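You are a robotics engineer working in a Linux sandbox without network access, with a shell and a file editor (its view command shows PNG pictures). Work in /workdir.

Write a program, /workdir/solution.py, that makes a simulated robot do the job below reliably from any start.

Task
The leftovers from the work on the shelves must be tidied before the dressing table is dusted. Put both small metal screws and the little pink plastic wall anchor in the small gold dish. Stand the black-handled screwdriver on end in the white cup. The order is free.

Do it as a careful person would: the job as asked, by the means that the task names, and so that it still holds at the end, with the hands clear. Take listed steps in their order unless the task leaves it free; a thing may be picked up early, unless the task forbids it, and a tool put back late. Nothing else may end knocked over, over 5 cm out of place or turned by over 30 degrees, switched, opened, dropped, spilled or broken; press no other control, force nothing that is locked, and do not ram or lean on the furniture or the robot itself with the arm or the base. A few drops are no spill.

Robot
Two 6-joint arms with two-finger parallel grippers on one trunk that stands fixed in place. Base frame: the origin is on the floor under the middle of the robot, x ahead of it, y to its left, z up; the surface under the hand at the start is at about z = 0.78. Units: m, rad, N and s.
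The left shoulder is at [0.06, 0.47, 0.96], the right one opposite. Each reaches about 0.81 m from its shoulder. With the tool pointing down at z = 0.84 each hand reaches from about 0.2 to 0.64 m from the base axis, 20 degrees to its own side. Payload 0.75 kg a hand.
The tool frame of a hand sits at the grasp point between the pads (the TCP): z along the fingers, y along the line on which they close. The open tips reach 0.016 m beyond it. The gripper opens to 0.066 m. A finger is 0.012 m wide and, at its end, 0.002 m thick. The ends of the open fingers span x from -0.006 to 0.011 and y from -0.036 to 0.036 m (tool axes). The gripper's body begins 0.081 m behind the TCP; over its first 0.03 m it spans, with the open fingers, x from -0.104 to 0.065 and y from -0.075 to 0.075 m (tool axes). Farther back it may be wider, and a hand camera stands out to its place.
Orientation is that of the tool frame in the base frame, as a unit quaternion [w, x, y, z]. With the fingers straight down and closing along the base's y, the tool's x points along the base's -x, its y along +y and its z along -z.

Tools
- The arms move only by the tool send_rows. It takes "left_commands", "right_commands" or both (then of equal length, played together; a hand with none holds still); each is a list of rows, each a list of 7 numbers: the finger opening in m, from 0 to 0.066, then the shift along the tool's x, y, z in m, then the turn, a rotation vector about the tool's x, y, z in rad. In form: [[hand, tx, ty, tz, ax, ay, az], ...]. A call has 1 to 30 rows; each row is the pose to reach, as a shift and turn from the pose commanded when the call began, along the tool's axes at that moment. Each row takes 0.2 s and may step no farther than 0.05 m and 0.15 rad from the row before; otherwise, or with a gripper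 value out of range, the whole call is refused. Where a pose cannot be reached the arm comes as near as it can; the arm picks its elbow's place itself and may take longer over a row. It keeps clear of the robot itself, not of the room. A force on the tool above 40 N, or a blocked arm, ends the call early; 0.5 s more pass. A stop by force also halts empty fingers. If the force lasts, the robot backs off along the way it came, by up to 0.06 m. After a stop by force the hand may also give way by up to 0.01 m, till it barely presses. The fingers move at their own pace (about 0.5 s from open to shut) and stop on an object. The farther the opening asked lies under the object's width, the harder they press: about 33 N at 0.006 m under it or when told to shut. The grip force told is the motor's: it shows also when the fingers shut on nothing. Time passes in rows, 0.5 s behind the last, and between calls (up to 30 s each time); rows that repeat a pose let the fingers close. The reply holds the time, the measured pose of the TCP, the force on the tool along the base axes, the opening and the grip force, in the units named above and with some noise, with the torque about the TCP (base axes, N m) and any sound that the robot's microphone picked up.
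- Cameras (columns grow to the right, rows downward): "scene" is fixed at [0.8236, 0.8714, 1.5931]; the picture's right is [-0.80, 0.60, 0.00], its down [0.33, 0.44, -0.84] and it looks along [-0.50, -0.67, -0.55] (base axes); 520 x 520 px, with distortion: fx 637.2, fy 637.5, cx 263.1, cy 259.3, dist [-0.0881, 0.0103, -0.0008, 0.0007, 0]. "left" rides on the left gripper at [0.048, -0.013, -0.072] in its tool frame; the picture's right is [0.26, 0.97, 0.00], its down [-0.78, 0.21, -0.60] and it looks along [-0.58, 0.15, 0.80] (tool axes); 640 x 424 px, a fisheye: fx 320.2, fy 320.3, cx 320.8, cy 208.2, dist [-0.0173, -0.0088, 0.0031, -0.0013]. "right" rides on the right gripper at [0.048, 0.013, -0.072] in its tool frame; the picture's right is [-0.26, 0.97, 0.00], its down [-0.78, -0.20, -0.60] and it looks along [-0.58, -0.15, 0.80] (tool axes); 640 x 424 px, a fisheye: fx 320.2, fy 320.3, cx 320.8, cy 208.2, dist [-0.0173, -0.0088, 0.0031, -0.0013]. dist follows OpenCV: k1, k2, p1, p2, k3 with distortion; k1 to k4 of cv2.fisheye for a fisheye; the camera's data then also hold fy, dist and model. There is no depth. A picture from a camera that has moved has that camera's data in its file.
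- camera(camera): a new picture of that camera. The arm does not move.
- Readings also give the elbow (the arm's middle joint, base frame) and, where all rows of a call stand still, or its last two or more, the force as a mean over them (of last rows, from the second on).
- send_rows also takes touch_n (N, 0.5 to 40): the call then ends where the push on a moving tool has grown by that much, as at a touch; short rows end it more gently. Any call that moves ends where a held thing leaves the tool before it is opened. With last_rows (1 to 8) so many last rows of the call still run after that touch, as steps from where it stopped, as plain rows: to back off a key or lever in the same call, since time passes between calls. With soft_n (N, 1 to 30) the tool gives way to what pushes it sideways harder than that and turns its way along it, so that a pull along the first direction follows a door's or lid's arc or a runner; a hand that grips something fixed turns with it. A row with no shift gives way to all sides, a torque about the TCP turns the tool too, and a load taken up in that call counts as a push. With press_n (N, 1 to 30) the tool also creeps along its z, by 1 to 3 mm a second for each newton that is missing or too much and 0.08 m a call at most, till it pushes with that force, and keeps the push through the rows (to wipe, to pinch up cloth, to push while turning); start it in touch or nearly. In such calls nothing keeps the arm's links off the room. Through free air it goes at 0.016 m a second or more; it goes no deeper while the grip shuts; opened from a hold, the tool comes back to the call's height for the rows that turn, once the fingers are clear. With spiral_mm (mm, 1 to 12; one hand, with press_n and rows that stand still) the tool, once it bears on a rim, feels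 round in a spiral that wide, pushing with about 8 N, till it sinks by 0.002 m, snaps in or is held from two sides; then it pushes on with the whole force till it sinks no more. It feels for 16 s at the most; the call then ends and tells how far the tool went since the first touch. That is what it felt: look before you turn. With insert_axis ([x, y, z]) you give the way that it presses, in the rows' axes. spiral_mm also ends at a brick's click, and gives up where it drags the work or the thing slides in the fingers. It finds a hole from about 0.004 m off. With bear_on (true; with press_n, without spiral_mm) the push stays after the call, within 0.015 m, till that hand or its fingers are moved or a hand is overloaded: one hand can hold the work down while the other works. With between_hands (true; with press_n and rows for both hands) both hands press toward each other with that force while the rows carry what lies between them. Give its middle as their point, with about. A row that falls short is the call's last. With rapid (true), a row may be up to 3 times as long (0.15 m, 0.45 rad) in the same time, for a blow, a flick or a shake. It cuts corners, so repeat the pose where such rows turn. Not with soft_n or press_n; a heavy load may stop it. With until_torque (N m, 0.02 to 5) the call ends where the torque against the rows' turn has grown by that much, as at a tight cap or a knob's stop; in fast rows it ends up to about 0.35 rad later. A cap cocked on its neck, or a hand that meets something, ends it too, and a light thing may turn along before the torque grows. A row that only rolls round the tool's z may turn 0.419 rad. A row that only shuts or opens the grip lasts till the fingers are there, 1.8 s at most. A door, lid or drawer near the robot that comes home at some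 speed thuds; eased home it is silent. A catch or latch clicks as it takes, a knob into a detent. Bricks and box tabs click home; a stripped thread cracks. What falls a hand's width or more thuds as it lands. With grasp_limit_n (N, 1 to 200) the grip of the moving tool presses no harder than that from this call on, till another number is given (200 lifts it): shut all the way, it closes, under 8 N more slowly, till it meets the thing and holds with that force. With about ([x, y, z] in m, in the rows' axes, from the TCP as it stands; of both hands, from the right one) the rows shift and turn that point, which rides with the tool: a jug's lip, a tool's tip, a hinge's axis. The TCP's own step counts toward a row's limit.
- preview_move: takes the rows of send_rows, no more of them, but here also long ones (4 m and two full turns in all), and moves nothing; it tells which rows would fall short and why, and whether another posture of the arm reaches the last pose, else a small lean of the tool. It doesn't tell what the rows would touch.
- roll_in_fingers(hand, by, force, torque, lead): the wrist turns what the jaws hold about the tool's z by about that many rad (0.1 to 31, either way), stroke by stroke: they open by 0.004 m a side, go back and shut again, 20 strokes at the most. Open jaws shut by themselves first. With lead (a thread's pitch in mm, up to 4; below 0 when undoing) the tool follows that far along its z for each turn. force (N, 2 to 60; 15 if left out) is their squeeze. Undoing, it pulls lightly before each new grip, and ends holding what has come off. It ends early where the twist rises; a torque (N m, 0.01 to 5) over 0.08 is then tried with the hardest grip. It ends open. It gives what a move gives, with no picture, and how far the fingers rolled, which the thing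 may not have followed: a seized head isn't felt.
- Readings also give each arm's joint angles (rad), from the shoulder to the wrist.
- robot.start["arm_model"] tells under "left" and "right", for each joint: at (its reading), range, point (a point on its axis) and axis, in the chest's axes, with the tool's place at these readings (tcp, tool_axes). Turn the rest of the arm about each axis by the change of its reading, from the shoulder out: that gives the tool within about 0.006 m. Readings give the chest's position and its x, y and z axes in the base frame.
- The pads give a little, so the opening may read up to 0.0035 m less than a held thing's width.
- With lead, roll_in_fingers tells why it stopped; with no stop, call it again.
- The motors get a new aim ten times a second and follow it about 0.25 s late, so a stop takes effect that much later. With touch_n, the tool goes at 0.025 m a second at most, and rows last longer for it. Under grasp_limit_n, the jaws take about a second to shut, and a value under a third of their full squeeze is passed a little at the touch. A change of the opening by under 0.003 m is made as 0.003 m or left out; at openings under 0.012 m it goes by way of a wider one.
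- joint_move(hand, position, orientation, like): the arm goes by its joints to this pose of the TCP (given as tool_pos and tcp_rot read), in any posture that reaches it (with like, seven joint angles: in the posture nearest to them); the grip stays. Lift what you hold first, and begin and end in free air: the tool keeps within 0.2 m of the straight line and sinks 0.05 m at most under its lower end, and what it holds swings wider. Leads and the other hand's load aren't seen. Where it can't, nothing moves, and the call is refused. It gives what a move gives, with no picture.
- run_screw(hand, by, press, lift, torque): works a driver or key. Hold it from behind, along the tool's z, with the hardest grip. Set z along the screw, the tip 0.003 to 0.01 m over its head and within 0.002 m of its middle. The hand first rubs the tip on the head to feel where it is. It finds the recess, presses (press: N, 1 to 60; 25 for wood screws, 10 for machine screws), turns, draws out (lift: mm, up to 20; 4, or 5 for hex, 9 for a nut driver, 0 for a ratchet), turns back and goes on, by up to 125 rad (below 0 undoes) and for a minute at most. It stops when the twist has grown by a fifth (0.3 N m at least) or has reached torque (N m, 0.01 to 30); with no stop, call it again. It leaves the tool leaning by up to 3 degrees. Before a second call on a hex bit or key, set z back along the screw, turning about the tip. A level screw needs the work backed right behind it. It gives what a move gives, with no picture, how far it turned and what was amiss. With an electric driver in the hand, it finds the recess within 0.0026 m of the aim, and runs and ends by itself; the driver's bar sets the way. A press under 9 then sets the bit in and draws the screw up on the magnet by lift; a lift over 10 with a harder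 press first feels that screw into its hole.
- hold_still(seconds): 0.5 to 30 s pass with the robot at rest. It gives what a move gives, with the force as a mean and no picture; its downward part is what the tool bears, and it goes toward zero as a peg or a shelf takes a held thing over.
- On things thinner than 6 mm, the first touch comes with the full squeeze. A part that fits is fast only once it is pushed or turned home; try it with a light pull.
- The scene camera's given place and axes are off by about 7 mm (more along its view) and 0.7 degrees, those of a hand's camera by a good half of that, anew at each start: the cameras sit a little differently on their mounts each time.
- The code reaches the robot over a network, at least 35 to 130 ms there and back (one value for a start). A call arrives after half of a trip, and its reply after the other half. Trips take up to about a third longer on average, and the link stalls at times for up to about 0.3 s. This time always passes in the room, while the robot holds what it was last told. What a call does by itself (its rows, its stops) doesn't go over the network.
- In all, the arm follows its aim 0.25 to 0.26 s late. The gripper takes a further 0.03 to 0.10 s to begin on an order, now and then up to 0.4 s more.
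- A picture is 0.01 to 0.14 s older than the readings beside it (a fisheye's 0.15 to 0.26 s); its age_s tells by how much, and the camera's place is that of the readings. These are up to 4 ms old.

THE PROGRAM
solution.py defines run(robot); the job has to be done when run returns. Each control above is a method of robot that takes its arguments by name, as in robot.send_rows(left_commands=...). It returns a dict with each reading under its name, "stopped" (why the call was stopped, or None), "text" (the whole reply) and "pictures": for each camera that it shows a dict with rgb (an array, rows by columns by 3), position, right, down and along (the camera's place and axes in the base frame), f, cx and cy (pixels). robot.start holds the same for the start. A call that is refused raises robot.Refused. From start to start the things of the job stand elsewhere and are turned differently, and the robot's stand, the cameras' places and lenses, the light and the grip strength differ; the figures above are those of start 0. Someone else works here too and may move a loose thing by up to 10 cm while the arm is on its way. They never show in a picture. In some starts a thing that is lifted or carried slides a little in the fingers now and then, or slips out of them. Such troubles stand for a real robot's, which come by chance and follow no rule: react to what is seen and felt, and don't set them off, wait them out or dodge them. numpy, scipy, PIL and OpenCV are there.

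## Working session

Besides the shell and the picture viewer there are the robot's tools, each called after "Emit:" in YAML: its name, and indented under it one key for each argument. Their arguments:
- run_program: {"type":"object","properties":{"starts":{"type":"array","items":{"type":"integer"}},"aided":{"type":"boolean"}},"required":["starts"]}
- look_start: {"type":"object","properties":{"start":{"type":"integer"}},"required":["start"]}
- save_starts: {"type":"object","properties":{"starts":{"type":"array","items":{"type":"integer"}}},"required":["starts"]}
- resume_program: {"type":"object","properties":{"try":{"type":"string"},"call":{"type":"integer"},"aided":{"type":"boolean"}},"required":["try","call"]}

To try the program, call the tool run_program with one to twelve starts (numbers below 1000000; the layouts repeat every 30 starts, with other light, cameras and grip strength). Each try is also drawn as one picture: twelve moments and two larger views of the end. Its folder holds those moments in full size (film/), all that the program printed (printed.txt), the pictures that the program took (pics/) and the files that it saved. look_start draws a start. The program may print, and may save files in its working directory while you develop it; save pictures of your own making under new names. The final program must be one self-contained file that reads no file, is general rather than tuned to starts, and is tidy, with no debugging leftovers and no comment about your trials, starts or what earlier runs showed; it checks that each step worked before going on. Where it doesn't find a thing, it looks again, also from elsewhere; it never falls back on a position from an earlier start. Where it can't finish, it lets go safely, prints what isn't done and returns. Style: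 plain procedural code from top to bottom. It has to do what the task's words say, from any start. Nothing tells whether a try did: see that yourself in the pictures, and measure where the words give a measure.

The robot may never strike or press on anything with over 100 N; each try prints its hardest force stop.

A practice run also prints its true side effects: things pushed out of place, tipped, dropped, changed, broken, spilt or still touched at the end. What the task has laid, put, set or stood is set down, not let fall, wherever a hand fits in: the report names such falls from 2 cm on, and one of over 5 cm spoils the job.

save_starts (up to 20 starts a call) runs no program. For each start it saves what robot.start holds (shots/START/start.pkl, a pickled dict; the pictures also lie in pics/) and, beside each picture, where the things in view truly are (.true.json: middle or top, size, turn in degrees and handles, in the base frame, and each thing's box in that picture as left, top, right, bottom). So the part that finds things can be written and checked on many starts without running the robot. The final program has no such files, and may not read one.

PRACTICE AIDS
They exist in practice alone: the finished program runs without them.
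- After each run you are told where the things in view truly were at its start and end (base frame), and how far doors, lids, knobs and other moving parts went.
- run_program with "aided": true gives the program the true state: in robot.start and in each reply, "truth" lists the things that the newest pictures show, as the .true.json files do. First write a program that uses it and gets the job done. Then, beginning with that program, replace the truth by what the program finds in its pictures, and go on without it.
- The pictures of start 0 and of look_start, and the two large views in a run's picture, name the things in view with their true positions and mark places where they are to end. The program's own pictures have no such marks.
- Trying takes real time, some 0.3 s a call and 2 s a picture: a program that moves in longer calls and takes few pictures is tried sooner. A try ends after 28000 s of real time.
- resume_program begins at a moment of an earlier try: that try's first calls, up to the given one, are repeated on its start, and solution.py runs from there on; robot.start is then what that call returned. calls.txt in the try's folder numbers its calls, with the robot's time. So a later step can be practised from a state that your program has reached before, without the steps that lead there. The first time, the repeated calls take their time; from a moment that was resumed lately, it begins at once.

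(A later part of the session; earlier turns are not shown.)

```bash
cd /workdir; cat src/60_plan.py
```

```text
# ---------------------------------------------------------------- planning moves

def raised(arm, readings, height):
    """Readings with the tool lifted to a height and drawn in as the elbow needs it, or None."""
    places, axes = tool_poses(arm, readings)
    rise = TABLE + height - places[0, 2]
    if rise <= 0:
        return readings
    inward = unit((arm["points"][0] - places[0]) * [1, 1, 0])
    ways = UP + np.outer(np.linspace(0, 0.8, 9), inward)
    found, reached = solve(arm, places + rise * ways, np.repeat(axes, len(ways), axis=0), readings)
    bend = np.where(reached, np.minimum(found[:, 2], min(readings[2], STRETCHED)), 0.0)
    return found[bend.argmax()] if reached.any() else None


def spare_room(world, hand, stops, opening):
    """The least room beyond what is needed on a way through the stops.

    Less than the margin is needed near an end that has less, and a hand that starts inside the
    room kept round something may rise out of it.
    """
    steps = np.vstack([np.linspace(first, last, int(np.abs(last - first).max() / 0.03) + 2)
                       for first, last in zip(stops, stops[1:])])
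    room = clearance(world, hand, steps, opening)
    places = tool_poses(world["arms"][hand], steps)[0][:, :2]
    gone, to_go = (np.linalg.norm(places - places[end], axis=1) for end in (0, -1))
    need = np.minimum(room[0] + 0.3 * gone, room[-1] + 0.3 * to_go) - 0.003
    leaving = np.cumprod(room < 0) > 0
    return np.min(np.where(leaving & (gone < 0.02), 0.0, room - np.minimum(need, MARGIN)))


def plan_route(world, hand, goal, opening):
    """The lowest way up, across and down to the goal readings that keeps clear of everything."""
    arm, now = world["arms"][hand], joints(world, hand)
    if clearance(world, hand, goal, opening)[0] < -0.005:
        return None
    best, best_spare = None, -0.012
    for height in np.arange(CARRY_HEIGHT if len(arm["load"]) else EMPTY_HEIGHT, 0.33, 0.02):
        stops = [now, raised(arm, now, height), raised(arm, goal, height), goal]
        if stops[1] is None or stops[2] is None:
            continue
        spare = spare_room(world, hand, stops, opening)
        if spare > best_spare + 0.001:
            best, best_spare = stops[1:], spare
        if best_spare >= -0.001:
            break
    note("route", hand, height, best_spare, clearance(world, hand, np.array([now, goal]), opening))
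    return best


def plan_stop(world, hand, goal):
    """A low stop on the way to the goal readings, chosen so that a slip would do least harm."""
    arm, now = world["arms"][hand], joints(world, hand)
    low = raised(arm, now, CARRY_HEIGHT)
    if low is None:
        return None
    (place, end), (axes, end_axes) = tool_poses(arm, np.array([low, goal]))
    x, y, yaw = combinations(np.arange(0.24, 0.52, 0.03), np.arange(-0.42, 0.43, 0.04),
                             np.radians(range(-100, 101, 20)))
    places, axes = np.c_[x, y, np.full_like(x, place[2])], turn(np.outer(yaw, UP)) @ axes
    stops, reached = solve(arm, places, axes, low)
    rise = max((end + end_axes @ arm["load"][-1])[2] - place[2], 0.0)
    highs, also = solve(arm, places + rise * UP, axes, stops)
    keep = reached & also & (highs[:, 2] > STRETCHED)
    if not keep.any():
        return None
    ways = np.stack(np.broadcast_arrays(low, stops, highs, goal), axis=1)[keep]
    places, axes = tool_poses(arm, np.linspace(ways[:, :-1], ways[:, 1:], 7, axis=2).reshape(-1, 6))
    loads = (arm["load"] @ axes.transpose(0, 2, 1) + places[:, None]).reshape(len(ways), 21, -1, 3)
    lengths = np.linalg.norm(np.diff(loads, axis=1), axis=3).mean(axis=2)
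    risks = slip_risk(world, places, axes, arm["load"]).reshape(-1, 21)
    costs = np.sum(lengths * (risks[:, 1:] + risks[:, :-1]), axis=1)
    costs += room_at(world, loads[:, 2:7]).min(axis=(1, 2)) < MARGIN
    for index in np.argsort(costs)[:150]:
        if (clearance(world, hand, ways[index, 1:3], 0.025).min() > MARGIN
                and spare_room(world, hand, [now, *ways[index, :2]], 0.025) > -0.001):
            note("stop", tool_poses(arm, ways[index, 1])[0][0], np.degrees(yaw[keep][index]), costs[index], costs.min())
            return ways[index, 1]


def travel(world, hand, goal, opening=None, tolerance=0.004):
    """Go to the goal readings: low with a load, and above everything with an empty hand.

    Before the table is mapped, the hands only move between poses high above it.
    """
    arm = world["arms"][hand]
    if "room" not in world:
        return drive(world, hand, goal)
    route = plan_route(world, hand, goal, max(opening or 0.0, world["readings"][hand + "_width"]))
    if route is None:
        return False
    up, over, goal = route
    pace = 0.025 if len(arm["load"]) else 0.035
    if not settle(world, hand, up, 0.007, 0.02):
        return False
    if opening is not None:
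        arm["opening"] = opening
    if np.abs(goal - over).max() < 0.002:
        return settle(world, hand, goal, tolerance, pace)
    return settle(world, hand, over, 0.005, pace) and settle(world, hand, goal, tolerance, 0.02)


def carry(world, hand, goal):
    """Travel with a load; from afar by way of a low stop over bare table."""
    places = tool_poses(world["arms"][hand], np.array([joints(world, hand), goal]))[0]
    if places[0, 2] < TABLE + 2 * CARRY_HEIGHT and np.linalg.norm(places[1] - places[0]) > 0.12:
        stop = plan_stop(world, hand, goal)
        if stop is not None and not travel(world, hand, stop, tolerance=0.012):
            return False
    return travel(world, hand, goal)


def listed_pose(world, hand, entry, twist=0.0):
    """Readings for one of the listed poses, with the hand twisted about its own axis."""
    side = 1 if hand == "left" else -1
    x, y, z, yaw, pitch, roll = entry
    axes = tool_axes(*np.radians([side * yaw, pitch, side * roll])) @ turn(UP * twist)
    return solve(world["arms"][hand], [x, side * y, z], axes)[0][0]


def rest(world, hand):
    goal = listed_pose(world, hand, REST)
    return np.abs(goal - joints(world, hand)).max() < 0.08 or travel(world, hand, goal, OPEN, 0.03)


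def best_choice(world, hand, stages, axes, costs, opening, ignored, least, wanted):
    """Choose among ways to pass a few tool places (the stages) with fixed tool axes.

    Returns the index and the readings at each stage of the cheapest way that is within reach
    and has the least room asked; less room than wanted adds to the cost. Else None.
    """
    arm = world["arms"][hand]
    readings, reached = solve(arm, stages[0], axes)
    index, readings = np.flatnonzero(reached), readings[None, reached]
    for places in stages[1:]:
        if len(index):
            more, reached = solve(arm, places[index], axes[index], readings[-1])
            index, readings = index[reached], np.vstack([readings, more[None]])[:, reached]
    if not len(index):
        return None
    turning = np.abs(readings[0] - joints(world, hand)).max(axis=1)
    strain = np.maximum(STRETCHED - readings[:, :, 2:5:2].min(axis=0), 0) / [0.15, 0.35]
    costs = costs[index] + 0.2 * turning + np.sum(strain ** 2, axis=1)
    best, best_cost = None, np.inf
    for batch in np.array_split(np.argsort(costs), len(costs) // 60 + 1):
        if costs[batch[0]] >= best_cost:
            break
        room = np.min([clearance(world, hand, stage[batch], opening, ignored, over_table=False)
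                       for stage in readings], axis=0)
        total = costs[batch] + 8 * (np.maximum(wanted - room, 0) / (wanted - least)) ** 2
        total[room < least] = np.inf
        if total.min() < best_cost:
            best, best_cost = batch[total.argmin()], total.min()
            best_room = room[total.argmin()]
    note("choice", hand, len(index), best_cost, None if best is None else best_room)
    return None if best is None else (index[best], readings[:, best])


def resting_on(spots, axes, points, middle):
    """Tool places that put the tool's point middle over the spots and the lowest point on them."""
    places = spots - axes @ middle
    places[..., 2] = spots[..., 2] - (axes[..., 2, :] @ points.T).min(axis=-1)
    return places


# ---------------------------------------------------------------- planning grasps and set-downs

def grasp_poses(thing, skew, pitch, roll, along, opening):
    """Tool poses with the open fingertips on the table at either side of the thing."""
    axes = tool_axes(thing["yaw"] + skew, pitch, roll)
    spots = at_height(thing["place"], 0.0) + np.multiply.outer(along, heading(thing["yaw"]))
    depth = 0.008 if thing["kind"] == "driver" else 0.001
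    return resting_on(spots, axes, finger_points(opening), TIP - depth * UP), axes


def plan_grasp(world, hand, thing, least):
    """The grasp's skew, pitch, roll, place along the thing and opening, and where to hover."""
    is_driver = thing["kind"] == "driver"
    sets = DRIVER_GRASPS if is_driver else PART_GRASPS
    for opening, *choices in sets if least < ROOMY else sets[:1]:
        flip, skew, pitch, roll, along = combinations((0, 180), *choices)
        if is_driver:
            hover = np.array([0.0, 0.0, -0.06])
            costs = (((np.where(flip, -pitch, pitch) - 30) / 20) ** 2 + flip / 60 + (skew / 3) ** 2
                     + (roll / 7) ** 2 + 60 * np.abs(along + 0.012))
        else:
            hover = np.array([-0.008, 0.0, -0.06])
            costs = ((pitch / 22) ** 2 + (skew / 14) ** 2 + np.abs(pitch * skew) / 120
                     + np.abs(roll) / 3.2 + 150 * np.abs(along))
        grasps = np.array([*np.radians([flip + skew, pitch, roll]), along])
        places, axes = grasp_poses(thing, *grasps, opening)
        stages = [places + part * axes @ hover for part in (1.0, 0.6, 0.3, 0.0)]
        choice = best_choice(world, hand, stages, axes, costs, opening, [thing], least, 0.016)
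        if choice:
            note("grasp", hand, thing["kind"], np.degrees(grasps[:3, choice[0]]), along[choice[0]])
            return (*grasps[:, choice[0]], opening), choice[1][0]


def load_way(arm):
    """The way along the held thing, in the tool frame; for the screwdriver, toward its tip."""
    return unit(arm["load"][-1] - arm["load"][0])


def plan_dish(world, hand, dish):
    """Where to hover, and the tool's place relative to the dish and its axes to let go."""
    arm = world["arms"][hand]
    way = load_way(arm)
    yaw, pitch, slot = combinations(np.radians(range(0, 360, 15)), np.radians(range(-24, 25, 6)),
                                    (-0.011, 0.0, 0.011))
    axes = tool_axes(yaw, pitch)
    spots = slot[:, None] * heading(yaw + np.pi / 2)
    costs = (np.arcsin(axes[:, 2] @ way) / 0.2) ** 2 + (pitch / 0.4) ** 2 + (slot == 0)
    for first, last in dish["contents"]:
        parts = spots[:, None] + np.linspace(-0.015, 0.015, 5)[:, None] * heading(yaw)[:, None]
        costs += 25 * np.maximum(1 - distance_to_line(parts, first, last).min(axis=1) / 0.014, 0) ** 2
    gap = 0.006 if dish["contents"] else 0.002
    offsets = resting_on(spots + UP * (DISH_FLOOR - DISH_HEIGHT + gap), axes,
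                         np.vstack([finger_points(0.0), arm["load"]]), arm["load"].mean(axis=0))
    stages = [dish["place"] + offsets - back * axes[:, :, 2] for back in (0.046, 0.02, 0.0)]
    choice = best_choice(world, hand, stages, axes, costs, 0.016, [dish], 0.002, 0.02)
    if choice:
        note("dish plan", np.degrees([yaw[choice[0]], pitch[choice[0]]]), slot[choice[0]])
        return choice[1][0], offsets[choice[0]], axes[choice[0]]


def plan_cup(world, hand, cup):
    """Where to wait, and the tool's places relative to the cup above it and at its floor.

    The screwdriver goes in leaning away from the hand, nearly as it will stand.
    """
    arm = world["arms"][hand]
    way, tip = load_way(arm), arm["load"][-1]
    yaw, lean = combinations(np.radians(range(0, 360, 10)), np.radians((20, 15, 10, 5)))
    side = np.sign(way[0])
    axes = tool_axes(yaw, side * (np.pi / 2 - lean - np.arcsin(way[2])))
    away = side * heading(yaw)
    depth = CUP_HEIGHT - CUP_FLOOR
    above = 0.035 * UP - axes @ tip
    below = away * (0.022 - depth * np.tan(lean))[:, None] - depth * UP - axes @ tip
    stages = [cup["place"] + offset for offset in (above, (above + below) / 2, below,
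                                                   below - 0.05 * axes[:, :, 2])]
    costs = (np.radians(20) - lean) / 0.1 + 3 * slip_risk(world, stages[0], axes, arm["load"])
    rim_room = distance_to(cup, stages[2][:, None] + body_points() @ axes.transpose(0, 2, 1))
    costs[rim_room.min(axis=1) < 0.008] = np.inf
    choice = best_choice(world, hand, stages, axes, costs, 0.05, [cup], 0.004, 0.03)
    if choice:
        note("cup plan", np.degrees([yaw[choice[0]], lean[choice[0]]]), choice[1][2])
        return choice[1][0], above[choice[0]], below[choice[0]], axes[choice[0]]


def plan_free_spot(world, hand, receiver):
    """Where to hover and the tool pose to lay the load on a free spot, handy for the receiver."""
    arm = world["arms"][hand]
    way = load_way(arm)
    x, y, yaw = combinations(np.arange(0.3, 0.5, 0.03), np.arange(-0.3, 0.31, 0.04),
                             np.radians(range(0, 360, 30)))
    axes = tool_axes(yaw, -np.sign(way[0]) * np.arcsin(way[2]))
    spots = np.c_[x, y, np.full_like(x, TABLE)]
    places = resting_on(spots, axes, finger_points(0.0), TIP)
    wrists = spots - 0.08 * axes @ way - world["arms"][receiver]["points"][0]
    costs = 40 * np.abs(np.linalg.norm(wrists[:, :2], axis=1) - 0.42)
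    choice = best_choice(world, hand, [places + 0.04 * UP, places], axes, costs, 0.045, [], 0.003, 0.04)
    if choice:
        return choice[1][0], places[choice[0]], axes[choice[0]]


def plan_push(world, hand, vessel, thing):
    """Where to hover, and the tool's places and axes that slide a vessel away from a thing.

    The fingers push low and a little apart, so that the vessel neither tips nor turns aside.
    """
    height, pitches = (0.03, (45, 55)) if vessel["kind"] == "cup" else (0.013, (-12, 0, 12))
    yaw, length, side, pitch = combinations(np.radians(range(0, 360, 15)), (0.015, 0.025, 0.035),
                                            (1, -1), np.radians(pitches))
    ways, middle = heading(yaw), at_height(vessel["place"], 0.006)
    goals = middle + length[:, None] * ways
    gain = distance_to(thing, goals) - distance_to(thing, middle)
    allowed = ((gain > 0.008) & (read_map(world["bare"], goals) > CUP_RADIUS + 0.005)
               & (room_at(world, goals, [vessel]) > CUP_RADIUS + 0.002)
               & (np.linalg.norm(vessel["pushed"] + goals - middle, axis=1) < PUSH_LIMIT))
    axes = tool_axes(yaw + np.pi * (side < 0), side * pitch)
    spots = at_height(middle, height) - (DISH_RADIUS + 0.005 + PUSH_RUN_UP) * ways
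    first = resting_on(spots, axes, finger_points(PUSH_OPENING), TIP)
    last = first + (length[:, None] + PUSH_RUN_UP) * ways
    stages = [first - 0.05 * axes[:, :, 2], first, last]
    costs = np.where(allowed, (0.035 - gain) / 0.003 + (side < 0), np.inf)
    choice = best_choice(world, hand, stages, axes, costs, PUSH_OPENING, [vessel], NARROW, 0.005)
    if choice:
        note("push", hand, vessel["kind"], np.degrees([yaw[choice[0]], pitch[choice[0]]]), gain[choice[0]])
        return choice[1][0], first[choice[0]], last[choice[0]], axes[choice[0]]


def plan_view(world, hand, place, distance, avoided):
    """Readings from which the place shows between the fingertips, other than the ways avoided."""
    arm = world["arms"][hand]
    yaw, pitch, roll = combinations(np.radians(range(0, 360, 20)), np.radians(range(-30, 46, 15)),
                                    np.radians((-20, 0, 20)))
    axes = tool_axes(yaw, pitch, roll)
    sight = axes @ unit(TIP + [0.024 if len(arm["load"]) else 0.01, 0, 0] - arm["camera_place"])
    costs = 8 * (1 + sight[:, 2])
    for view in avoided:
        costs += 6 * np.maximum(axes[:, :, 0] @ view["axes"] @ arm["camera_axes"][0], 0)
    places = place - distance * sight - axes @ arm["camera_place"]
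    choice = best_choice(world, hand, [places], axes, costs, OPEN, [], MARGIN, 2 * MARGIN)
    if choice:
        return choice[1][0]
```

```bash
cd /workdir; cat src/70_job.py; cat dev/rec.py dev/odd.py dev/brief.py dev/lib.py dev/off8.py
```

```text
# ---------------------------------------------------------------- keeping track of the things

def known(world, kind):
    return [thing for thing in world["things"] if thing["kind"] == kind]


def forget(world, thing):
    world["things"] = [one for one in world["things"] if one is not thing]


def see_all(view, area=AREA):
    return [one for see in (see_dish, see_cup, see_driver, see_parts) for one in see(view, area)]


def plausible(world, found, things):
    """Whether a thing can be where it seems: within reach, and not on clutter or other things."""
    kind, place = found["kind"], found["place"]
    if min(np.linalg.norm((place - arm["points"][0])[:2]) for arm in world["arms"].values()) > 0.76:
        return False
    half = {"driver": 0.035, "dish": 0.02, "cup": 0.02}.get(kind, 0.01)
    tops = read_map(world["tops"], place + np.outer(np.linspace(-half, half, 9), heading(found["yaw"])))
    lowest, highest = (-1.0, 0.01) if "room" in world else CARVED_HEIGHT[kind]
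    return np.mean((tops > lowest) & (tops < highest)) > 0.7 and all(
        distance_to(one, at_height(place, 0.006)) > KEEP_OFF[one["kind"]] for one in things
        if one["kind"] in KEEP_OFF and one["kind"] != kind)


def take_stock(world, views):
    """Replace what is known of the things by what at least two of these views show."""
    found = gather([one for view in views for one in see_all(view)])
    things = []
    for kind, count in COUNT.items():
        seen = [one for one in found if one["kind"] == kind and len(one["sightings"]) > 1
                and plausible(world, one, things)][:count - world["done"].get(kind, 0)]
        if kind not in GOAL and known(world, kind):
            before = known(world, kind)[0]
            before["place"] = (seen or [before])[0]["place"]
            seen = [before]
        things += seen
    world["things"] = things
    note("stock", [(t["kind"], len(t["sightings"]), np.round(t["place"][:2], 3).tolist()) for t in things])


def follow(world, view, target):
    """Bring the target's place up to date from one view, and that of anything that has moved.

    Returns how far the target is from where it was thought to be, or None if it is not seen.
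    """
    moved = None
    found = [one for one in see_all(view, around(target["place"], 0.2))
             if plausible(world, one, world["things"])]
    pairs = [(np.linalg.norm(one["place"] - thing["place"]), index, number)
             for index, thing in enumerate(world["things"]) for number, one in enumerate(found)
             if one["kind"] == thing["kind"]]
    while pairs:
        distance, index, number = min(pairs)
        pairs = [pair for pair in pairs if pair[1] != index and pair[2] != number]
        thing, one = world["things"][index], found[number]
        if distance > (0.16 if thing is target else 0.12):
            continue
        if thing is target:
            moved = distance + 0.02 * abs(np.sin(one["yaw"] - thing["yaw"]))
        if thing is target or distance > 0.015:
            note("follow", thing["kind"], thing is target, one["place"], np.round((one["place"] + view["slack"] - thing["place"]) * 1000, 1), np.degrees(one["yaw"] - thing["yaw"]).round(1))
            reverse = thing["kind"] in PART_LENGTH and np.cos(one["yaw"] - thing["yaw"]) < 0
            thing["place"] = one["place"] + view["slack"] * [1, 1, 0]
            thing["yaw"] = one["yaw"] + np.pi * reverse
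    if moved is None:
        note("not seen", target["kind"], [(one["kind"], one["place"].round(3)) for one in found])
    return moved


def look_for(world, hand, thing, distance=0.28, earlier=()):
    """Look at a thing from up to three new sides. Returns the view that shows it."""
    views = list(earlier)
    for _ in range(3):
        goal = plan_view(world, hand, thing["place"], distance, views)
        opening = None if len(world["arms"][hand]["load"]) else OPEN
        if goal is None or not travel(world, hand, goal, opening, 0.02):
            return None
        views.append(look(world, hand))
        if follow(world, views[-1], thing) is not None:
            return views[-1]
        distance += 0.03


def survey(world):
    """Pictures of the whole table by one hand after the other, turned differently each time."""
    twist = (0.0, 0.6, -0.6)[world["surveys"] % 3]
    world["surveys"] += 1
    views = []
    for hand in HANDS:
        rest(world, other(hand))
        for entry in SURVEY:
            if travel(world, hand, listed_pose(world, hand, entry, twist), OPEN, 0.03):
                views.append(take_picture(world, hand))
    return views


def get_ready(world):
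    """Calibrate the arms, find the things and map the clutter. Returns whether that worked."""
    views = survey(world)
    if not calibrate(world, views):
        views += survey(world)
        if not calibrate(world, views):
            return False
    level(world, views)
    world["tops"] = carve(views)
    take_stock(world, views)
    if len(world["things"]) < sum(COUNT.values()):
        take_stock(world, views + [develop(world, view) for view in survey(world)])
    map_clutter(world)
    return True


# ---------------------------------------------------------------- picking and setting down

def holding(world, hand):
    arm = world["arms"][hand]
    return len(arm["load"]) > 0 and world["readings"][hand + "_width"] > arm["least_width"]


def lift(world, hand, rise):
    arm, now = world["arms"][hand], joints(world, hand)
    goal = raised(arm, now, pose(world, hand)[0][2] - TABLE + rise)
    return goal is not None and drive(world, hand, goal, 0.015)


def let_go(world, hand, extra):
    """Open the fingers by a little more than the load is wide."""
    world["arms"][hand]["load"] = NO_LOAD
    set_opening(world, hand, min(world["readings"][hand + "_width"] + extra, OPEN))


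def reckon_dropped(world, hand, thing):
    """Reckon with the load lying on the table right under the hand."""
    arm = world["arms"][hand]
    place, axes = pose(world, hand)
    way = axes @ load_way(arm)
    middle = arm["load"][:8].mean(axis=0)
    thing["place"] = at_height(place + axes @ middle, thing["place"][2] - TABLE)
    thing["yaw"] = np.arctan2(way[1], way[0])
    world["things"].append(thing)


def hover_over(world, hand, thing, least):
    """Come just short of a grasp with the thing in sight. Returns the grasp, or None."""
    confirmed = False
    for _ in range(5):
        plan = plan_grasp(world, hand, thing, least)
        if plan is None or not travel(world, hand, plan[1], plan[0][-1]):
            return None
        moved = follow(world, look(world, hand), thing)
        if moved is None and not confirmed:
            confirmed = look_for(world, hand, thing) is not None
            if not confirmed:
                forget(world, thing)
                return None
        elif moved is None or moved < 0.007:
            return plan[0]


def pick(world, hand, thing, least):
    """Take the thing off the table. Returns whether the fingers have shut on it."""
    arm = world["arms"][hand]
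    grasp = hover_over(world, hand, thing, least)
    if grasp is None:
        return False
    place, axes = grasp_poses(thing, *grasp)
    if (go_straight(world, hand, place - 0.025 * axes[:, 2], axes, 0.002)
            and go_straight(world, hand, place + 0.007 * UP, axes, 0.0015)
            and lower_to_touch(world, hand, place, axes, place[2] - 0.012)):
        note("at grasp", np.round((pose(world, hand)[0] - place) * 1000, 1))
        if abs(axes[2, 1]) > 0.2:  # the lower finger of a tilted hand rises as it shuts
            set_opening(world, hand, grasp[-1] - 0.007)
            place, axes = grasp_poses(thing, *grasp[:-1], grasp[-1] - 0.007)
            lower_to_touch(world, hand, place, axes, place[2] - 0.012)
        here, axes = pose(world, hand)
        set_opening(world, hand, 0.0)
        note("closed", world["readings"][hand + "_width"], world["readings"][hand + "_grasp_force"])
        arm["least_width"] = 0.014 if thing["kind"] == "driver" else 0.0008
        arm["load"] = (spine(thing) - np.r_[here[:2], place[2]]) @ axes * [1, 0, 1]
        if holding(world, hand) and (thing["kind"] != "driver"
                                     or handle_sits_right(arm, look(world, hand))):
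            forget(world, thing)
            arm["shift"] = arm["shift"] - UP * np.clip(here[2] - place[2], -0.005, 0.005)
            lift(world, hand, 0.03)
            return True
        let_go(world, hand, grasp[-1])
    lift(world, hand, 0.05)
    return False


def put_in_dish(world, hand, dish):
    """Set the held part down in the dish. Returns whether it was let go there."""
    arm = world["arms"][hand]
    confirmed = False
    for _ in range(5):
        plan = plan_dish(world, hand, dish)
        if plan is None or not carry(world, hand, plan[0]) or not holding(world, hand):
            return False
        moved = follow(world, look(world, hand), dish)
        if moved is None and not confirmed:
            confirmed = look_for(world, hand, dish) is not None
            if not confirmed:
                return False
        elif moved is None or moved < 0.012:
            break
    else:
        return False
    _, offset, axes = plan
    place = dish["place"] + offset
    if not go_straight(world, hand, place + 0.006 * UP, axes, 0.002):
        return False
    lower_to_touch(world, hand, place, axes, place[2], yielding=True)
    if rim_is_gone(look(world, hand), dish) or not holding(world, hand):
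        return False
    dish["contents"].append((offset + arm["load"][[0, -1]] @ axes.T) * [1, 1, 0])
    let_go(world, hand, 0.008)
    lift(world, hand, 0.055)
    return True


def stand_in_cup(world, hand, cup):
    """Lower the held screwdriver, tip first, to the cup's floor. Returns whether it was let go."""
    plan = plan_cup(world, hand, cup)
    if plan is None or not carry(world, hand, plan[0]):
        return False
    view = look(world, hand)
    if rim_is_gone(view, cup):
        follow(world, view, cup)
        return False
    if not (holding(world, hand) and handle_sits_right(world["arms"][hand], view)):
        return False
    _, above, below, axes = plan
    place = cup["place"] + below
    entered = (go_straight(world, hand, cup["place"] + (above + below) / 2, axes, 0.003, 0.02)
               and go_straight(world, hand, place + 0.016 * UP, axes, 0.003))
    if entered:
        lower_to_touch(world, hand, place, axes, place[2] - 0.004, yielding=True)
    elif holding(world, hand):
        lift(world, hand, 0.13)
        return False
    note("in cup", np.round((pose(world, hand)[0] - place) * 1000, 1))
    look(world, hand)  # DEV
    cup["contents"].append("driver")
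    let_go(world, hand, 0.025)
    go_straight(world, hand, pose(world, hand)[0] - 0.06 * axes[:, 2], axes, 0.01)
    lift(world, hand, 0.05)
    return True


def push_aside(world, hand, vessel, thing):
    """Slide the dish or the cup a little away from a thing. Returns whether it has moved."""
    if not (plan_push(world, hand, vessel, thing) and rest(world, other(hand))
            and look_for(world, hand, vessel, 0.22)):
        return False
    before, plan = vessel["place"], plan_push(world, hand, vessel, thing)
    if plan is None or not travel(world, hand, plan[0], PUSH_OPENING):
        return False
    _, first, last, axes = plan
    if go_straight(world, hand, first, axes, 0.002):
        for place in ((first + last) / 2, last):
            if not go_straight(world, hand, place, axes, 0.002, 0.004):
                break
        way = unit(last - first)
        vessel["place"] = before + way * max((pose(world, hand)[0] - first) @ way - PUSH_RUN_UP, 0.0)
        go_straight(world, hand, (first + last) / 2 - 0.02 * axes[:, 2], axes, 0.005)
    look_for(world, hand, vessel, 0.22)
    vessel["pushed"] = vessel["pushed"] + vessel["place"] - before
    note("pushed", (vessel["place"] - before) * 1000)
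    return np.linalg.norm(vessel["place"] - before) > 0.004


def lay_down(world, hand, receiver):
    """Bring the load down onto a free spot of the table, or failing that right where it is."""
    plan = plan_free_spot(world, hand, receiver)
    if plan is None or not carry(world, hand, plan[0]):
        place, axes = pose(world, hand)
        lowest = resting_on(at_height(place, 0.0), axes,
                            np.vstack([finger_points(0.0), world["arms"][hand]["load"]]), TIP)[2]
        plan = None, np.r_[place[:2], lowest], axes
    _, place, axes = plan
    if holding(world, hand) and go_straight(world, hand, place + 0.01 * UP, axes, 0.002):
        lower_to_touch(world, hand, place, axes, place[2] - 0.008, yielding=True)


# ---------------------------------------------------------------- the job

def nearer_hand(world, thing):
    return min(HANDS, key=lambda hand: np.linalg.norm(thing["place"] - world["arms"][hand]["points"][0]))


def waiting(world):
    """The things still to be moved: the small parts first, and those that gave trouble last."""
    things = [thing for thing in world["things"]
              if thing["kind"] in GOAL and known(world, GOAL[thing["kind"]])]
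    return sorted(things, key=lambda thing: (thing["tries"] // 2, thing["kind"] == "driver"))


def check_goal(world, hand, vessel):
    """Count what is in the dish or the cup; look from another side if something is missing."""
    count = count_in_dish if vessel["kind"] == "dish" else count_in_cup
    expected = {kind: COUNT[kind] - len(known(world, kind))
                for kind in GOAL if GOAL[kind] == vessel["kind"]}
    views, counts = [], dict.fromkeys(expected, 0)
    for _ in range(2):
        view = look_for(world, hand, vessel, 0.22, views)
        if view is None:
            break
        views.append(view)
        for kind, number in count(view, vessel).items():
            counts[kind] = max(counts[kind], min(number, expected[kind]))
        world["done"].update(counts)
        if counts == expected:
            break
    if views and not any(counts.values()):
        vessel["contents"] = []


def make_room(world):
    """Free a thing that lies too close to the dish or the empty cup. Returns whether it tried."""
    movable = known(world, "dish") + [cup for cup in known(world, "cup") if not cup["contents"]]
    for thing, vessel in itertools.product(waiting(world), movable):
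        gap = distance_to(vessel, spine(thing)).min()
        if gap > 0.05 or gap > 0.008 and any(plan_grasp(world, hand, thing, NARROW) for hand in HANDS):
            continue
        hand = nearer_hand(world, vessel)
        if push_aside(world, hand, vessel, thing):
            if look_for(world, hand, thing, 0.24) is None:
                forget(world, thing)
            return True
    return False


def next_job(world):
    """The thing to move next, the hand that takes it, and the least room that its grasp has.

    Roomy grasps go first, and those by the hand that also reaches the dish or the cup.
    """
    for least, direct in ((ROOMY, True), (NARROW, True), (NARROW, False), (TIGHT, True), (TIGHT, False)):
        for thing in waiting(world):
            hand = nearer_hand(world, known(world, GOAL[thing["kind"]])[0])
            hand = hand if direct else other(hand)
            if plan_grasp(world, hand, thing, least):
                return thing, hand, min(least, NARROW)


def move_thing(world, thing, hand, least):
    """One try at bringing a thing to its goal, or else to where the other hand can take it."""
    kind, vessel = thing["kind"], known(world, GOAL[thing["kind"]])[0]
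    thing["tries"] += 1
    note("====", kind, hand)
    if not rest(world, other(hand)):
        return
    if kind == "driver" and hand == nearer_hand(world, vessel):
        look_for(world, hand, vessel, 0.22)
    if not pick(world, hand, thing, least):
        return
    deliver = stand_in_cup if kind == "driver" else put_in_dish
    for _ in range(3):
        if holding(world, hand) and deliver(world, hand, vessel):
            check_goal(world, hand, vessel)
            return
    if holding(world, hand):
        lay_down(world, hand, nearer_hand(world, vessel))
    note("dropped or laid", holding(world, hand), pose(world, hand)[0])
    reckon_dropped(world, hand, thing)
    let_go(world, hand, 0.016)
    lift(world, hand, 0.05)
    if look_for(world, hand, thing) is None:
        forget(world, thing)
        check_goal(world, hand, vessel)
        beside = (thing["place"] - vessel["place"]) * [1, 1, 0]
        missing = world["done"][kind] + len(known(world, kind)) < COUNT[kind]
        if missing and kind in PART_LENGTH and np.linalg.norm(beside) < 2 * DISH_RADIUS:
            # It has likely rolled under the dish's rim.
            thing["place"] = at_height(vessel["place"] + DISH_RADIUS * unit(beside), PART_AXIS)
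            thing["yaw"] = np.arctan2(beside[1], beside[0]) + np.pi / 2
            world["things"].append(thing)


def left_to_do(world):
    return [kind for kind in GOAL if world["done"][kind] < COUNT[kind]]


def run(robot):
    world = {"robot": robot, "readings": robot.start, "things": [], "surveys": 0,
             "done": dict.fromkeys(GOAL, 0),
             "arms": {hand: new_arm(robot.start, hand) for hand in HANDS}}
    ready = get_ready(world)
    for _ in range(24):
        if not ready or not left_to_do(world):
            break
        if make_room(world):
            continue
        job = next_job(world)
        if job:
            move_thing(world, *job)
        elif world["surveys"] < 4:
            take_stock(world, [develop(world, view) for view in survey(world)])
            for kind in left_to_do(world):
                if known(world, GOAL[kind]) and not known(world, kind):
                    hand = nearer_hand(world, known(world, GOAL[kind])[0])
                    if rest(world, other(hand)):
                        check_goal(world, hand, known(world, GOAL[kind])[0])
        else:
            break
    for hand in HANDS:
        rest(world, hand)
    for kind in left_to_do(world):
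        print(f"Not done: {COUNT[kind] - world['done'][kind]} x {kind} not seen in the {GOAL[kind]}.")


# ================= development recorder
import pickle as _pickle, time as _time, traceback as _tb
_LOG = []
def note(*a):
    _LOG.append(('note', a))
    with open('notes.txt', 'a') as f:
        print(len([1 for e in _LOG if e[0] not in ('note',)]) - 1, *[np.round(x, 4) if isinstance(x, (np.ndarray, float)) else x for x in a], file=f)
class _Rec:
    def __init__(self, robot):
        self._r = robot; self.start = robot.start; self.Refused = robot.Refused
        self._keep('start', {}, robot.start)
    def _keep(self, name, kw, r):
        r = dict(r); r['pictures'] = {c: {k: v for k, v in p.items() if k != 'rgb'} for c, p in r.get('pictures', {}).items()}
        _LOG.append((name, kw, r))
    def __getattr__(self, name):
        def call(**kw):
            r = getattr(self._r, name)(**kw); self._keep(name, kw, r)
            if r.get('stopped'): note('STOPPED', name, r['stopped'])
            return r
        return call
_run = run
def run(robot):
    t = _time.process_time()
    try:
        _run(_Rec(robot))
    except Exception:
        note(_tb.format_exc()); raise
    finally:
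        note('cpu', _time.process_time() - t)
        _pickle.dump(_LOG, open('log.pkl', 'wb'))
import sys,subprocess,re
out=subprocess.run(['python','/workdir/dev/brief.py']+sys.argv[1:],capture_output=True,text=True).stdout
for l in out.splitlines():
    if not l.startswith(' '): print('\n'+l.strip()[:60],end='');continue
    if re.search(r'MOVED|SLIP|STOP|drop|unseen|stock|pushed|route|settled|Not|w0\.0 |Error|D\d+/\d+ D|C\d+ C',l): print('\n  '+l.strip()[:330],end='')
print()
import sys,glob,re
for pat in sys.argv[1:]:
  for d in sorted(glob.glob('/workdir/runs/'+pat+'*')):
    out=[]
    for l in open(d+'/notes.txt'):
        l=l.strip();w=l.split(' ',2)
        if len(w)<2: out.append(l);continue
        k=w[1]
        if k=='dish' and 'area' in l: out.append('D'+'/'.join(l.split()[3:5]));continue
        if k=='cup' and 'area' in l: out.append('C'+l.split()[3]);continue
        if k in('route','choice','dish','cup'):
            if k=='route' and float(l.split()[4])<-0.004 and sum('route' in o for o in out)<3: out.append(l[:60])
            continue
        if k=='settled':
            if float(l.split()[-1])>5 and l.split()[-2]=='6': out.append(l)
            continue
        if k in('touch','no','calibrated','cpu','line'): continue
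        if k in('stop','push'): continue
        if k=='Traceback': break
        if k=='STOPPED': out.append(w[0]+(' SLIP' if 'held thing' in l else ' STOP '+l[45:75]));continue
        if k=='dropped': out.append('drop'+l.split()[4][0]);continue
        if k=='rim':
            x=l.split();out.append('r%.2f/%.2f/%.0f'%(float(x[3]),float(x[4]),float(x[5])*1000));continue
        if k=='handle':
            x=l.split();out.append('h%.2f/%.2f'%(float(x[2]),float(x[3])));continue
        if k=='late':
            if 'True' not in l: out.append(l)
            continue
        if k=='grasp':
            g=re.sub(r'[\[\]]|\.(?=[ \]])','',re.sub(r'\s+',' ',w[2].split(' ',2)[2])).strip().replace(' ',',')
            while out and out[-1][0]=='g': out.pop()
            out.append('g'+g)
            continue
        if k=='follow':
            e=[float(x) for x in re.findall(r'\[([^\]]*)\]',l)[1].split()]
            if max(map(abs,e))>6: out.append(f'{w[0]} MOVED {l.split()[2]} {l.split()[3][0]} {e[:2]}')
            continue
        if k=='stock': out.append(w[0]+' stock '+' '.join(a[0]+b for a,b in re.findall(r"\('(\w+)', (\d+)",l)));continue
        if k=='====': 
            if out and out[-1][0]=='g': out.pop()
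            out.append('\n  '+w[0]+' '+w[2].upper());continue
        if k=='at':
            z=float(l.strip(']').split()[-1])
            if abs(z)>2: out.append(f'dz{z}')
            continue
        if k=='in':
            z=float(l.strip(']').split()[-1]); out.append(f'in{z}');continue
        if k=='closed': out.append('w'+w[2].split()[0]);continue
        if k=='not': out.append(w[0]+' unseen '+l.split()[3]);continue
        out.append(re.sub(r'\s+',' ',l)[:120])
    print(d.split('/')[-1],' '.join(out),open(d+'/printed.txt').read().strip()[-150:])
import sys,pickle,time,glob,json,os,numpy as np
exec(''.join(open(f).read() for f in sorted(glob.glob('/workdir/src/*.py'))))
np.set_printoptions(precision=1,suppress=True,linewidth=190)
def note(*a): print('   #',*[np.round(x,4).tolist() if isinstance(x,(np.ndarray,float)) else x for x in a])
NAMES={'screw':'wood screw','anchor':'wall anchor','driver':'screwdriver','dish':'gilt dish','cup':'brush cup'}
def load(run):
    """log with pictures put back"""
    L=[e for e in pickle.load(open(f'/workdir/runs/{run}/log.pkl','rb')) if e[0]!='note']
    files=[f for f in sorted(glob.glob(f'/workdir/runs/{run}/pics/*.png'),key=lambda f:int(os.path.basename(f).split('_')[0])) if not os.path.basename(f).startswith('000')]
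    k=0
    for n,kw,r in L[1:]:
        if n=='camera':
            p=r['pictures'][kw['camera']];assert kw['camera'] in files[k]
            p['rgb']=cv2.imread(files[k])[...,::-1].copy();p['file']=files[k];k+=1
    return L
def views_of(L):
    V=[]
    for i,(n,kw,r) in enumerate(L):
        if 'left_tool_pos' in r: last=r
        if n=='camera':
            h=kw['camera'];p=r['pictures'][h]
            V.append(dict(hand=h,picture=p,call=i,joints=np.array(last[h+'_joint angles'])[JOINTS],opening=last[h+'_width'],load=NO_LOAD,read_place=np.array(p['position']),read_axes=Rotation.from_matrix(np.array([p['right'],p['down'],p['along']]).T).as_matrix()))
    return V
def truth_of(run):
    k=int(run.split('start')[1])%30;T={}
    for c in ['scene','left','right']:
        for t in json.load(open(f'/workdir/shots/{k}/pics/000_{c}.true.json'))['things']:
            T.setdefault((t['name'],tuple(t['centre'])),t)
    return list(T.values())
def calibrated(run,fresh=False):
    L=load(run);V=views_of(L);f=f'/workdir/runs/{run}/arms.pkl'
    w={'arms':{h:new_arm(L[0][2],h) for h in HANDS},'readings':[r for n,k,r in L if 'left_tool_pos' in r][-1]}
    if os.path.exists(f) and not fresh:
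        w['arms']=pickle.load(open(f,'rb'))
    else:
        w['miss']=calibrate(w,V[:16]);level(w,V[:16]);pickle.dump(w['arms'],open(f,'wb'))
    for v in V: develop(w,v)
    return w,V,L
exec(open('/workdir/dev/lib.py').read())
run=sys.argv[1]
w,V,L=calibrated(run)
np.set_printoptions(precision=3,suppress=True,linewidth=200)
for spec in sys.argv[3:]:
    a,b=map(int,spec.split('-'))
    h=sys.argv[2]
    for i in range(a,b+1):
        n,kw,r=L[i]
        if n=='camera': print(i,'camera',r['pictures'][kw['camera']]['file'].split('/')[-1]);continue
        q=np.array(r[h+'_joint angles'])[JOINTS]
        p,ax=tool_poses(w['arms'][h],q)
        rows=kw.get(h+'_commands')
        print(i,n,'t',r['t'],'n',len(rows) if rows else None,'p',p[0],'q',q,'F',r[h+'_force'],'w',r[h+'_width'],r['stopped'] and r['stopped'][:60])
        if r['stopped']: print(np.array(rows)); print(r['text'][:900])
    print()
```

```bash
cd /workdir; ls runs | tail -14; python dev/brief.py 017_start94 017_start101; sed -n 1,200p runs/017_start94/notes.txt | awk '$1>=88 && $1<=125' | cut -c1-220
```

```text
016_start92
016_start93
017_start100
017_start101
017_start102
017_start103
017_start104
017_start105
017_start94
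017_start95
017_start96
017_start97
017_start98
017_start99
017_start94 50 stock d7 c2 d3 s10 s8 a7 
  50 SCREW LEFT g180,0,0,0.0 w0.0026 r0.40/0.42/2 D142/0 
  85 SCREW LEFT g180,16,-5,0.0 105 STOP hand): the force on the tool p w0.0107 r0.40/0.40/0 D288/0 
  124 ANCHOR LEFT g180,0,0,0.0 w0.0059 r0.44/0.46/0 D313/170 
  161 DRIVER RIGHT g0,20,0,-0.012 dz2.7 w0.0229 h1.00/0.14 r0.40/0.40/0 h1.00/0.12 in-3.8 C624 
017_start101 50 stock d6 c4 d7 s9 s8 a10 
  50 SCREW LEFT g0,16,0,0.0 w0.0025 r0.38/0.38/2 D141/7 
  89 SCREW LEFT g0,0,0,0.0 dz4.0 w0.0 
  109 SCREW LEFT g0,0,0,0.0 w0.0025 r0.46/0.46/1 D279/17 
  145 ANCHOR LEFT g180,-24,0,0.0 dz8.2 w0.0 
  165 ANCHOR LEFT g180,-24,0,0.0 w0.0058 r0.47/0.47/1 D345/181 
  209 DRIVER RIGHT g0,30,0,-0.012 w0.0229 h1.00/0.24 r0.32/0.32/1 h1.00/0.14 in-3.4 C611 
88 settled left 3 2.8254
90 settled left 2 1.0146
92 follow screw True [ 0.4281 -0.0219  0.783 ] [-1.3 -0.   0.8] 0.2
93 settled left 1 1.5035
94 settled left 1 1.2077
103 touch [-3.1, -3.5, 0.1, -0.2, 0.1, 0.3, -0.2, -0.8, 0.1] [0.0, 3.9, 3.3, 3.4, -1.8, -1.3, 6.1, 14.8, 20.6, 27.4]
104 at grasp [ 1.4 -0.3  0.9]
105 STOPPED send_rows stopped in row 1 (left hand): the force on the tool passed its limit at 48 N (the readings are from after the stop); the commanded pose is now the measured one
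105 closed 0.0107 0.1
106 choice left 604 0.7303 0.0646
106 dish plan [285.  12.] 0.011
106 stop [0.45 0.18 0.83] 100.0 0.0227 0.0226
106 route left 0.05 0.0086 [0.0286 0.0311]
106 settled left 0 3.8894
107 settled left 1 5.2235
107 route left 0.07 0.0069 [0.0345 0.03  ]
108 settled left 1 2.8682
109 settled left 1 3.857
111 follow dish True [0.4347 0.2558 0.804 ] [ 1.4 -0.4 -0.3] 0.0
112 settled left 1 1.8952
116 no touch [-2.3, -0.9, -2.7, -1.6] [0.0, 3.3, 6.5, 5.3, 4.5]
118 rim dish 0.4028 0.4028 0.0002
120 choice left 262 0.2403 0.1166
120 route left 0.14 0.0165 [0.0365 0.1166]
121 settled left 1 1.4773
122 settled left 1 1.6571
124 follow dish True [0.4344 0.2571 0.804 ] [-1.2  0.5 -0.1] 0.0
124 dish areas 288 0 2451
124 line 82
124 line 76
124 line 5
124 choice left 1066 0.1434 0.0476
124 grasp left anchor [180.   0.   0.] 0.0
124 ==== anchor left
124 choice left 1066 0.1434 0.0476
124 grasp left anchor [180.   0.   0.] 0.0
124 route left 0.14 0.0369 [0.1168 0.0569]
124 settled left 0 0.0
125 settled left 1 3.3578
```

```bash
cd /workdir; python dev/off8.py 017_start94 right 96-112 2>&1 | cut -c1-260 | head -60; python dev/off8.py 017_start94 left 96-112 2>&1 | cut -c1-260 | head -60
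```

```text
   # calibrated 1375 [[1.0, 1.0, -7.0, -2.0, 2.0, -93.0], [10.0, -1.0, -7.0, -27.0, -2.0, 18.0]]
96 send_rows t 142.8 n None p [ 0.245 -0.422  1.079] q [ 0.216 -0.564  2.026  0.051  1.674  0.215] F [1.6, 0.6, 0.5] w 0.0659 None
97 send_rows t 143.9 n None p [ 0.245 -0.422  1.079] q [ 0.216 -0.564  2.026  0.051  1.674  0.215] F [2.0, 0.2, -0.2] w 0.0659 None
98 send_rows t 144.9 n None p [ 0.245 -0.422  1.079] q [ 0.215 -0.564  2.026  0.051  1.674  0.215] F [1.4, 0.0, -0.7] w 0.0659 None
99 send_rows t 146.0 n None p [ 0.245 -0.422  1.079] q [ 0.215 -0.564  2.026  0.051  1.674  0.215] F [2.1, 0.5, 0.5] w 0.0659 None
100 send_rows t 147.0 n None p [ 0.245 -0.422  1.079] q [ 0.215 -0.564  2.026  0.051  1.674  0.215] F [1.5, 1.0, 0.0] w 0.0659 None
101 send_rows t 148.1 n None p [ 0.245 -0.422  1.079] q [ 0.215 -0.564  2.026  0.051  1.674  0.215] F [2.2, 0.8, -0.1] w 0.0659 None
102 send_rows t 149.1 n None p [ 0.245 -0.422  1.079] q [ 0.215 -0.564  2.026  0.051  1.674  0.215] F [1.2, 0.2, -0.4] w 0.0659 None
103 send_rows t 150.1 n None p [ 0.245 -0.422  1.079] q [ 0.215 -0.564  2.026  0.051  1.674  0.215] F [2.0, 0.5, -0.3] w 0.0659 None
104 send_rows t 151.1 n None p [ 0.245 -0.422  1.079] q [ 0.215 -0.564  2.026  0.051  1.674  0.215] F [1.3, -0.2, 0.7] w 0.0659 None
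105 send_rows t 152.0 n None p [ 0.245 -0.422  1.079] q [ 0.215 -0.564  2.026  0.051  1.674  0.215] F [1.9, 1.2, 0.2] w 0.0659 stopped in row 1 (left hand): the force on the tool passed i
None
t: 152.0
left_tool_pos: [0.4232, -0.0176, 0.7979]
left_tcp_rot: [0.087, 0.844, 0.518, -0.11]
left_force: [-3.8, 4.4, 1.0]
left_mean force: [-6.71, 11.54, 24.27]
left_ft_torque: [-0.33, -0.26, 0.06]
left_width: 0.0107
left_grasp_force: 0.1
left_joint angles: [0.85, 1.035, 0.0, 0.78, 0.264, 1.203, -1.271]
left_elbow: [0.25, 0.253, 1.0618]
right_tool_pos: [0.2431, -0.4197, 1.0786]
right_tcp_rot: [-0.002, -0.002, 1.0, 0.025]
right_force: [1.9, 1.2, 0.2]
right_mean force: [1.72, -0.02, 0.35]
right_ft_torque: [-0.03, 0.01, -0.01]
right_width: 0.0659
right_grasp_force: 0.1
right_joint angles: [0.215, -0.564, 0.0, 2.026, 0.051, 1.674, 0.215]
right_elbow: [-0.047, -0.494, 1.2449]
left joints allow a turn about the tool's z of: [1.745, -4.189]
chest position: [0.0001, 0.0001, 0.96]
chest axes: [[1.0, 0.0, 0.0], [0.0, 1.0, 0.0], [0.0, 0.0, 1.0]]
stops so far: 1, the hardest at 48 N
stopped in row 1
106 send_rows t 153.4 n None p [ 0.245 -0.422  1.079] q [ 0.215 -0.564  2.026  0.051  1.674  0.215] F [2.0, 0.5, 1.0] w 0.0659 None
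107 send_rows t 158.0 n None p [ 0.245 -0.422  1.079] q [ 0.215 -0.564  2.026  0.051  1.674  0.215] F [0.6, 0.2, 0.0] w 0.0659 None
108 send_rows t 159.1 n None p [ 0.245 -0.422  1.079] q [ 0.215 -0.564  2.026  0.051  1.674  0.215] F [1.0, 0.7, -0.3] w 0.0659 None
109 send_rows t 161.5 n None p [ 0.245 -0.422  1.079] q [ 0.215 -0.564  2.026  0.051  1.674  0.215] F [0.7, 0.3, 1.1] w 0.0659 None
110 hold_still t 162.6 n None p [ 0.245 -0.422  1.079] q [ 0.215 -0.564  2.026  0.051  1.674  0.215] F [0.3, -0.1, 0.5] w 0.0659 None
111 camera 133_left.png
112 send_rows t 164.4 n None p [ 0.245 -0.422  1.079] q [ 0.215 -0.564  2.026  0.051  1.674  0.215] F [0.2, 0.1, -1.2] w 0.0659 None

96 send_rows t 142.8 n 2 p [ 0.427 -0.019  0.801] q [ 0.848  1.028  0.791  0.264  1.18  -1.267] F [7.3, -7.9, 3.3] w 0.0215 None
97 send_rows t 143.9 n 2 p [ 0.43  -0.021  0.801] q [ 0.848  1.037  0.773  0.26   1.182 -1.272] F [-4.4, 5.5, 3.4] w 0.0215 None
98 send_rows t 144.9 n 2 p [ 0.43  -0.021  0.801] q [ 0.848  1.033  0.782  0.26   1.173 -1.272] F [23.5, -25.9, -1.8] w 0.0207 None
99 send_rows t 146.0 n 2 p [ 0.429 -0.021  0.801] q [ 0.846  1.03   0.789  0.269  1.169 -1.276] F [20.0, -21.9, -1.3] w 0.0207 None
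100 send_rows t 147.0 n 2 p [ 0.429 -0.021  0.801] q [ 0.846  1.026  0.796  0.269  1.164 -1.269] F [9.3, -8.0, 6.1] w 0.0204 None
101 send_rows t 148.1 n 2 p [ 0.429 -0.02   0.801] q [ 0.846  1.033  0.782  0.267  1.178 -1.272] F [-4.0, 7.6, 14.8] w 0.02 None
102 send_rows t 149.1 n 2 p [ 0.429 -0.02   0.8  ] q [ 0.846  1.03   0.791  0.267  1.169 -1.274] F [20.5, -18.3, 20.6] w 0.0204 None
103 send_rows t 150.1 n 2 p [ 0.43 -0.02  0.8 ] q [ 0.846  1.033  0.784  0.264  1.175 -1.271] F [-15.0, 23.3, 27.4] w 0.0204 None
104 send_rows t 151.1 n 2 p [ 0.429 -0.021  0.801] q [ 0.848  1.033  0.782  0.262  1.176 -1.271] F [-5.2, 9.4, 23.4] w 0.02 None
105 send_rows t 152.0 n 3 p [ 0.424 -0.018  0.799] q [ 0.85   1.035  0.78   0.264  1.203 -1.271] F [-3.8, 4.4, 1.0] w 0.0107 stopped in row 1 (left hand): the force on the tool passed i
[[0. 0. 0. 0. 0. 0. 0.]
 [0. 0. 0. 0. 0. 0. 0.]
 [0. 0. 0. 0. 0. 0. 0.]]
t: 152.0
left_tool_pos: [0.4232, -0.0176, 0.7979]
left_tcp_rot: [0.087, 0.844, 0.518, -0.11]
left_force: [-3.8, 4.4, 1.0]
left_mean force: [-6.71, 11.54, 24.27]
left_ft_torque: [-0.33, -0.26, 0.06]
left_width: 0.0107
left_grasp_force: 0.1
left_joint angles: [0.85, 1.035, 0.0, 0.78, 0.264, 1.203, -1.271]
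left_elbow: [0.25, 0.253, 1.0618]
right_tool_pos: [0.2431, -0.4197, 1.0786]
right_tcp_rot: [-0.002, -0.002, 1.0, 0.025]
right_force: [1.9, 1.2, 0.2]
right_mean force: [1.72, -0.02, 0.35]
right_ft_torque: [-0.03, 0.01, -0.01]
right_width: 0.0659
right_grasp_force: 0.1
right_joint angles: [0.215, -0.564, 0.0, 2.026, 0.051, 1.674, 0.215]
right_elbow: [-0.047, -0.494, 1.2449]
left joints allow a turn about the tool's z of: [1.745, -4.189]
chest position: [0.0001, 0.0001, 0.96]
chest axes: [[1.0, 0.0, 0.0], [0.0, 1.0, 0.0], [0.0, 0.0, 1.0]]
stops so far: 1, the hardest at 48 N
stopped in row 1
106 send_rows t 153.4 n 4 p [ 0.422 -0.015  0.828] q [ 0.85   0.979  0.791  0.257  1.251 -1.25 ] F [19.7, -23.1, -4.9] w 0.0026 None
107 send_rows t 158.0 n 18 p [0.449 0.179 0.837] q [ 0.691  0.471  1.714 -0.18   0.716  0.52 ] F [13.7, -12.4, -4.3] w 0.0026 None
108 send_rows t 159.1 n 2 p [0.449 0.181 0.85 ] q [ 0.689  0.447  1.703 -0.176  0.757  0.517] F [-1.2, 1.5, -9.8] w 0.0026 None
109 send_rows t 161.5 n 9 p [0.443 0.267 0.856] q [ 0.41   0.346  1.838  0.229  0.836 -0.949] F [15.1, -7.3, -5.8] w 0.0026 None
110 hold_still t 162.6 n None p [0.443 0.268 0.856] q [ 0.408  0.346  1.838  0.23   0.838 -0.951] F [14.3, -6.7, -6.1] w 0.0026 None
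111 camera 133_left.png
112 send_rows t 164.4 n 5 p [0.444 0.26  0.816] q [ 0.424  0.44   1.845  0.25   0.742 -0.965] F [3.0, -0.1, 5.9] w 0.0022 None
```

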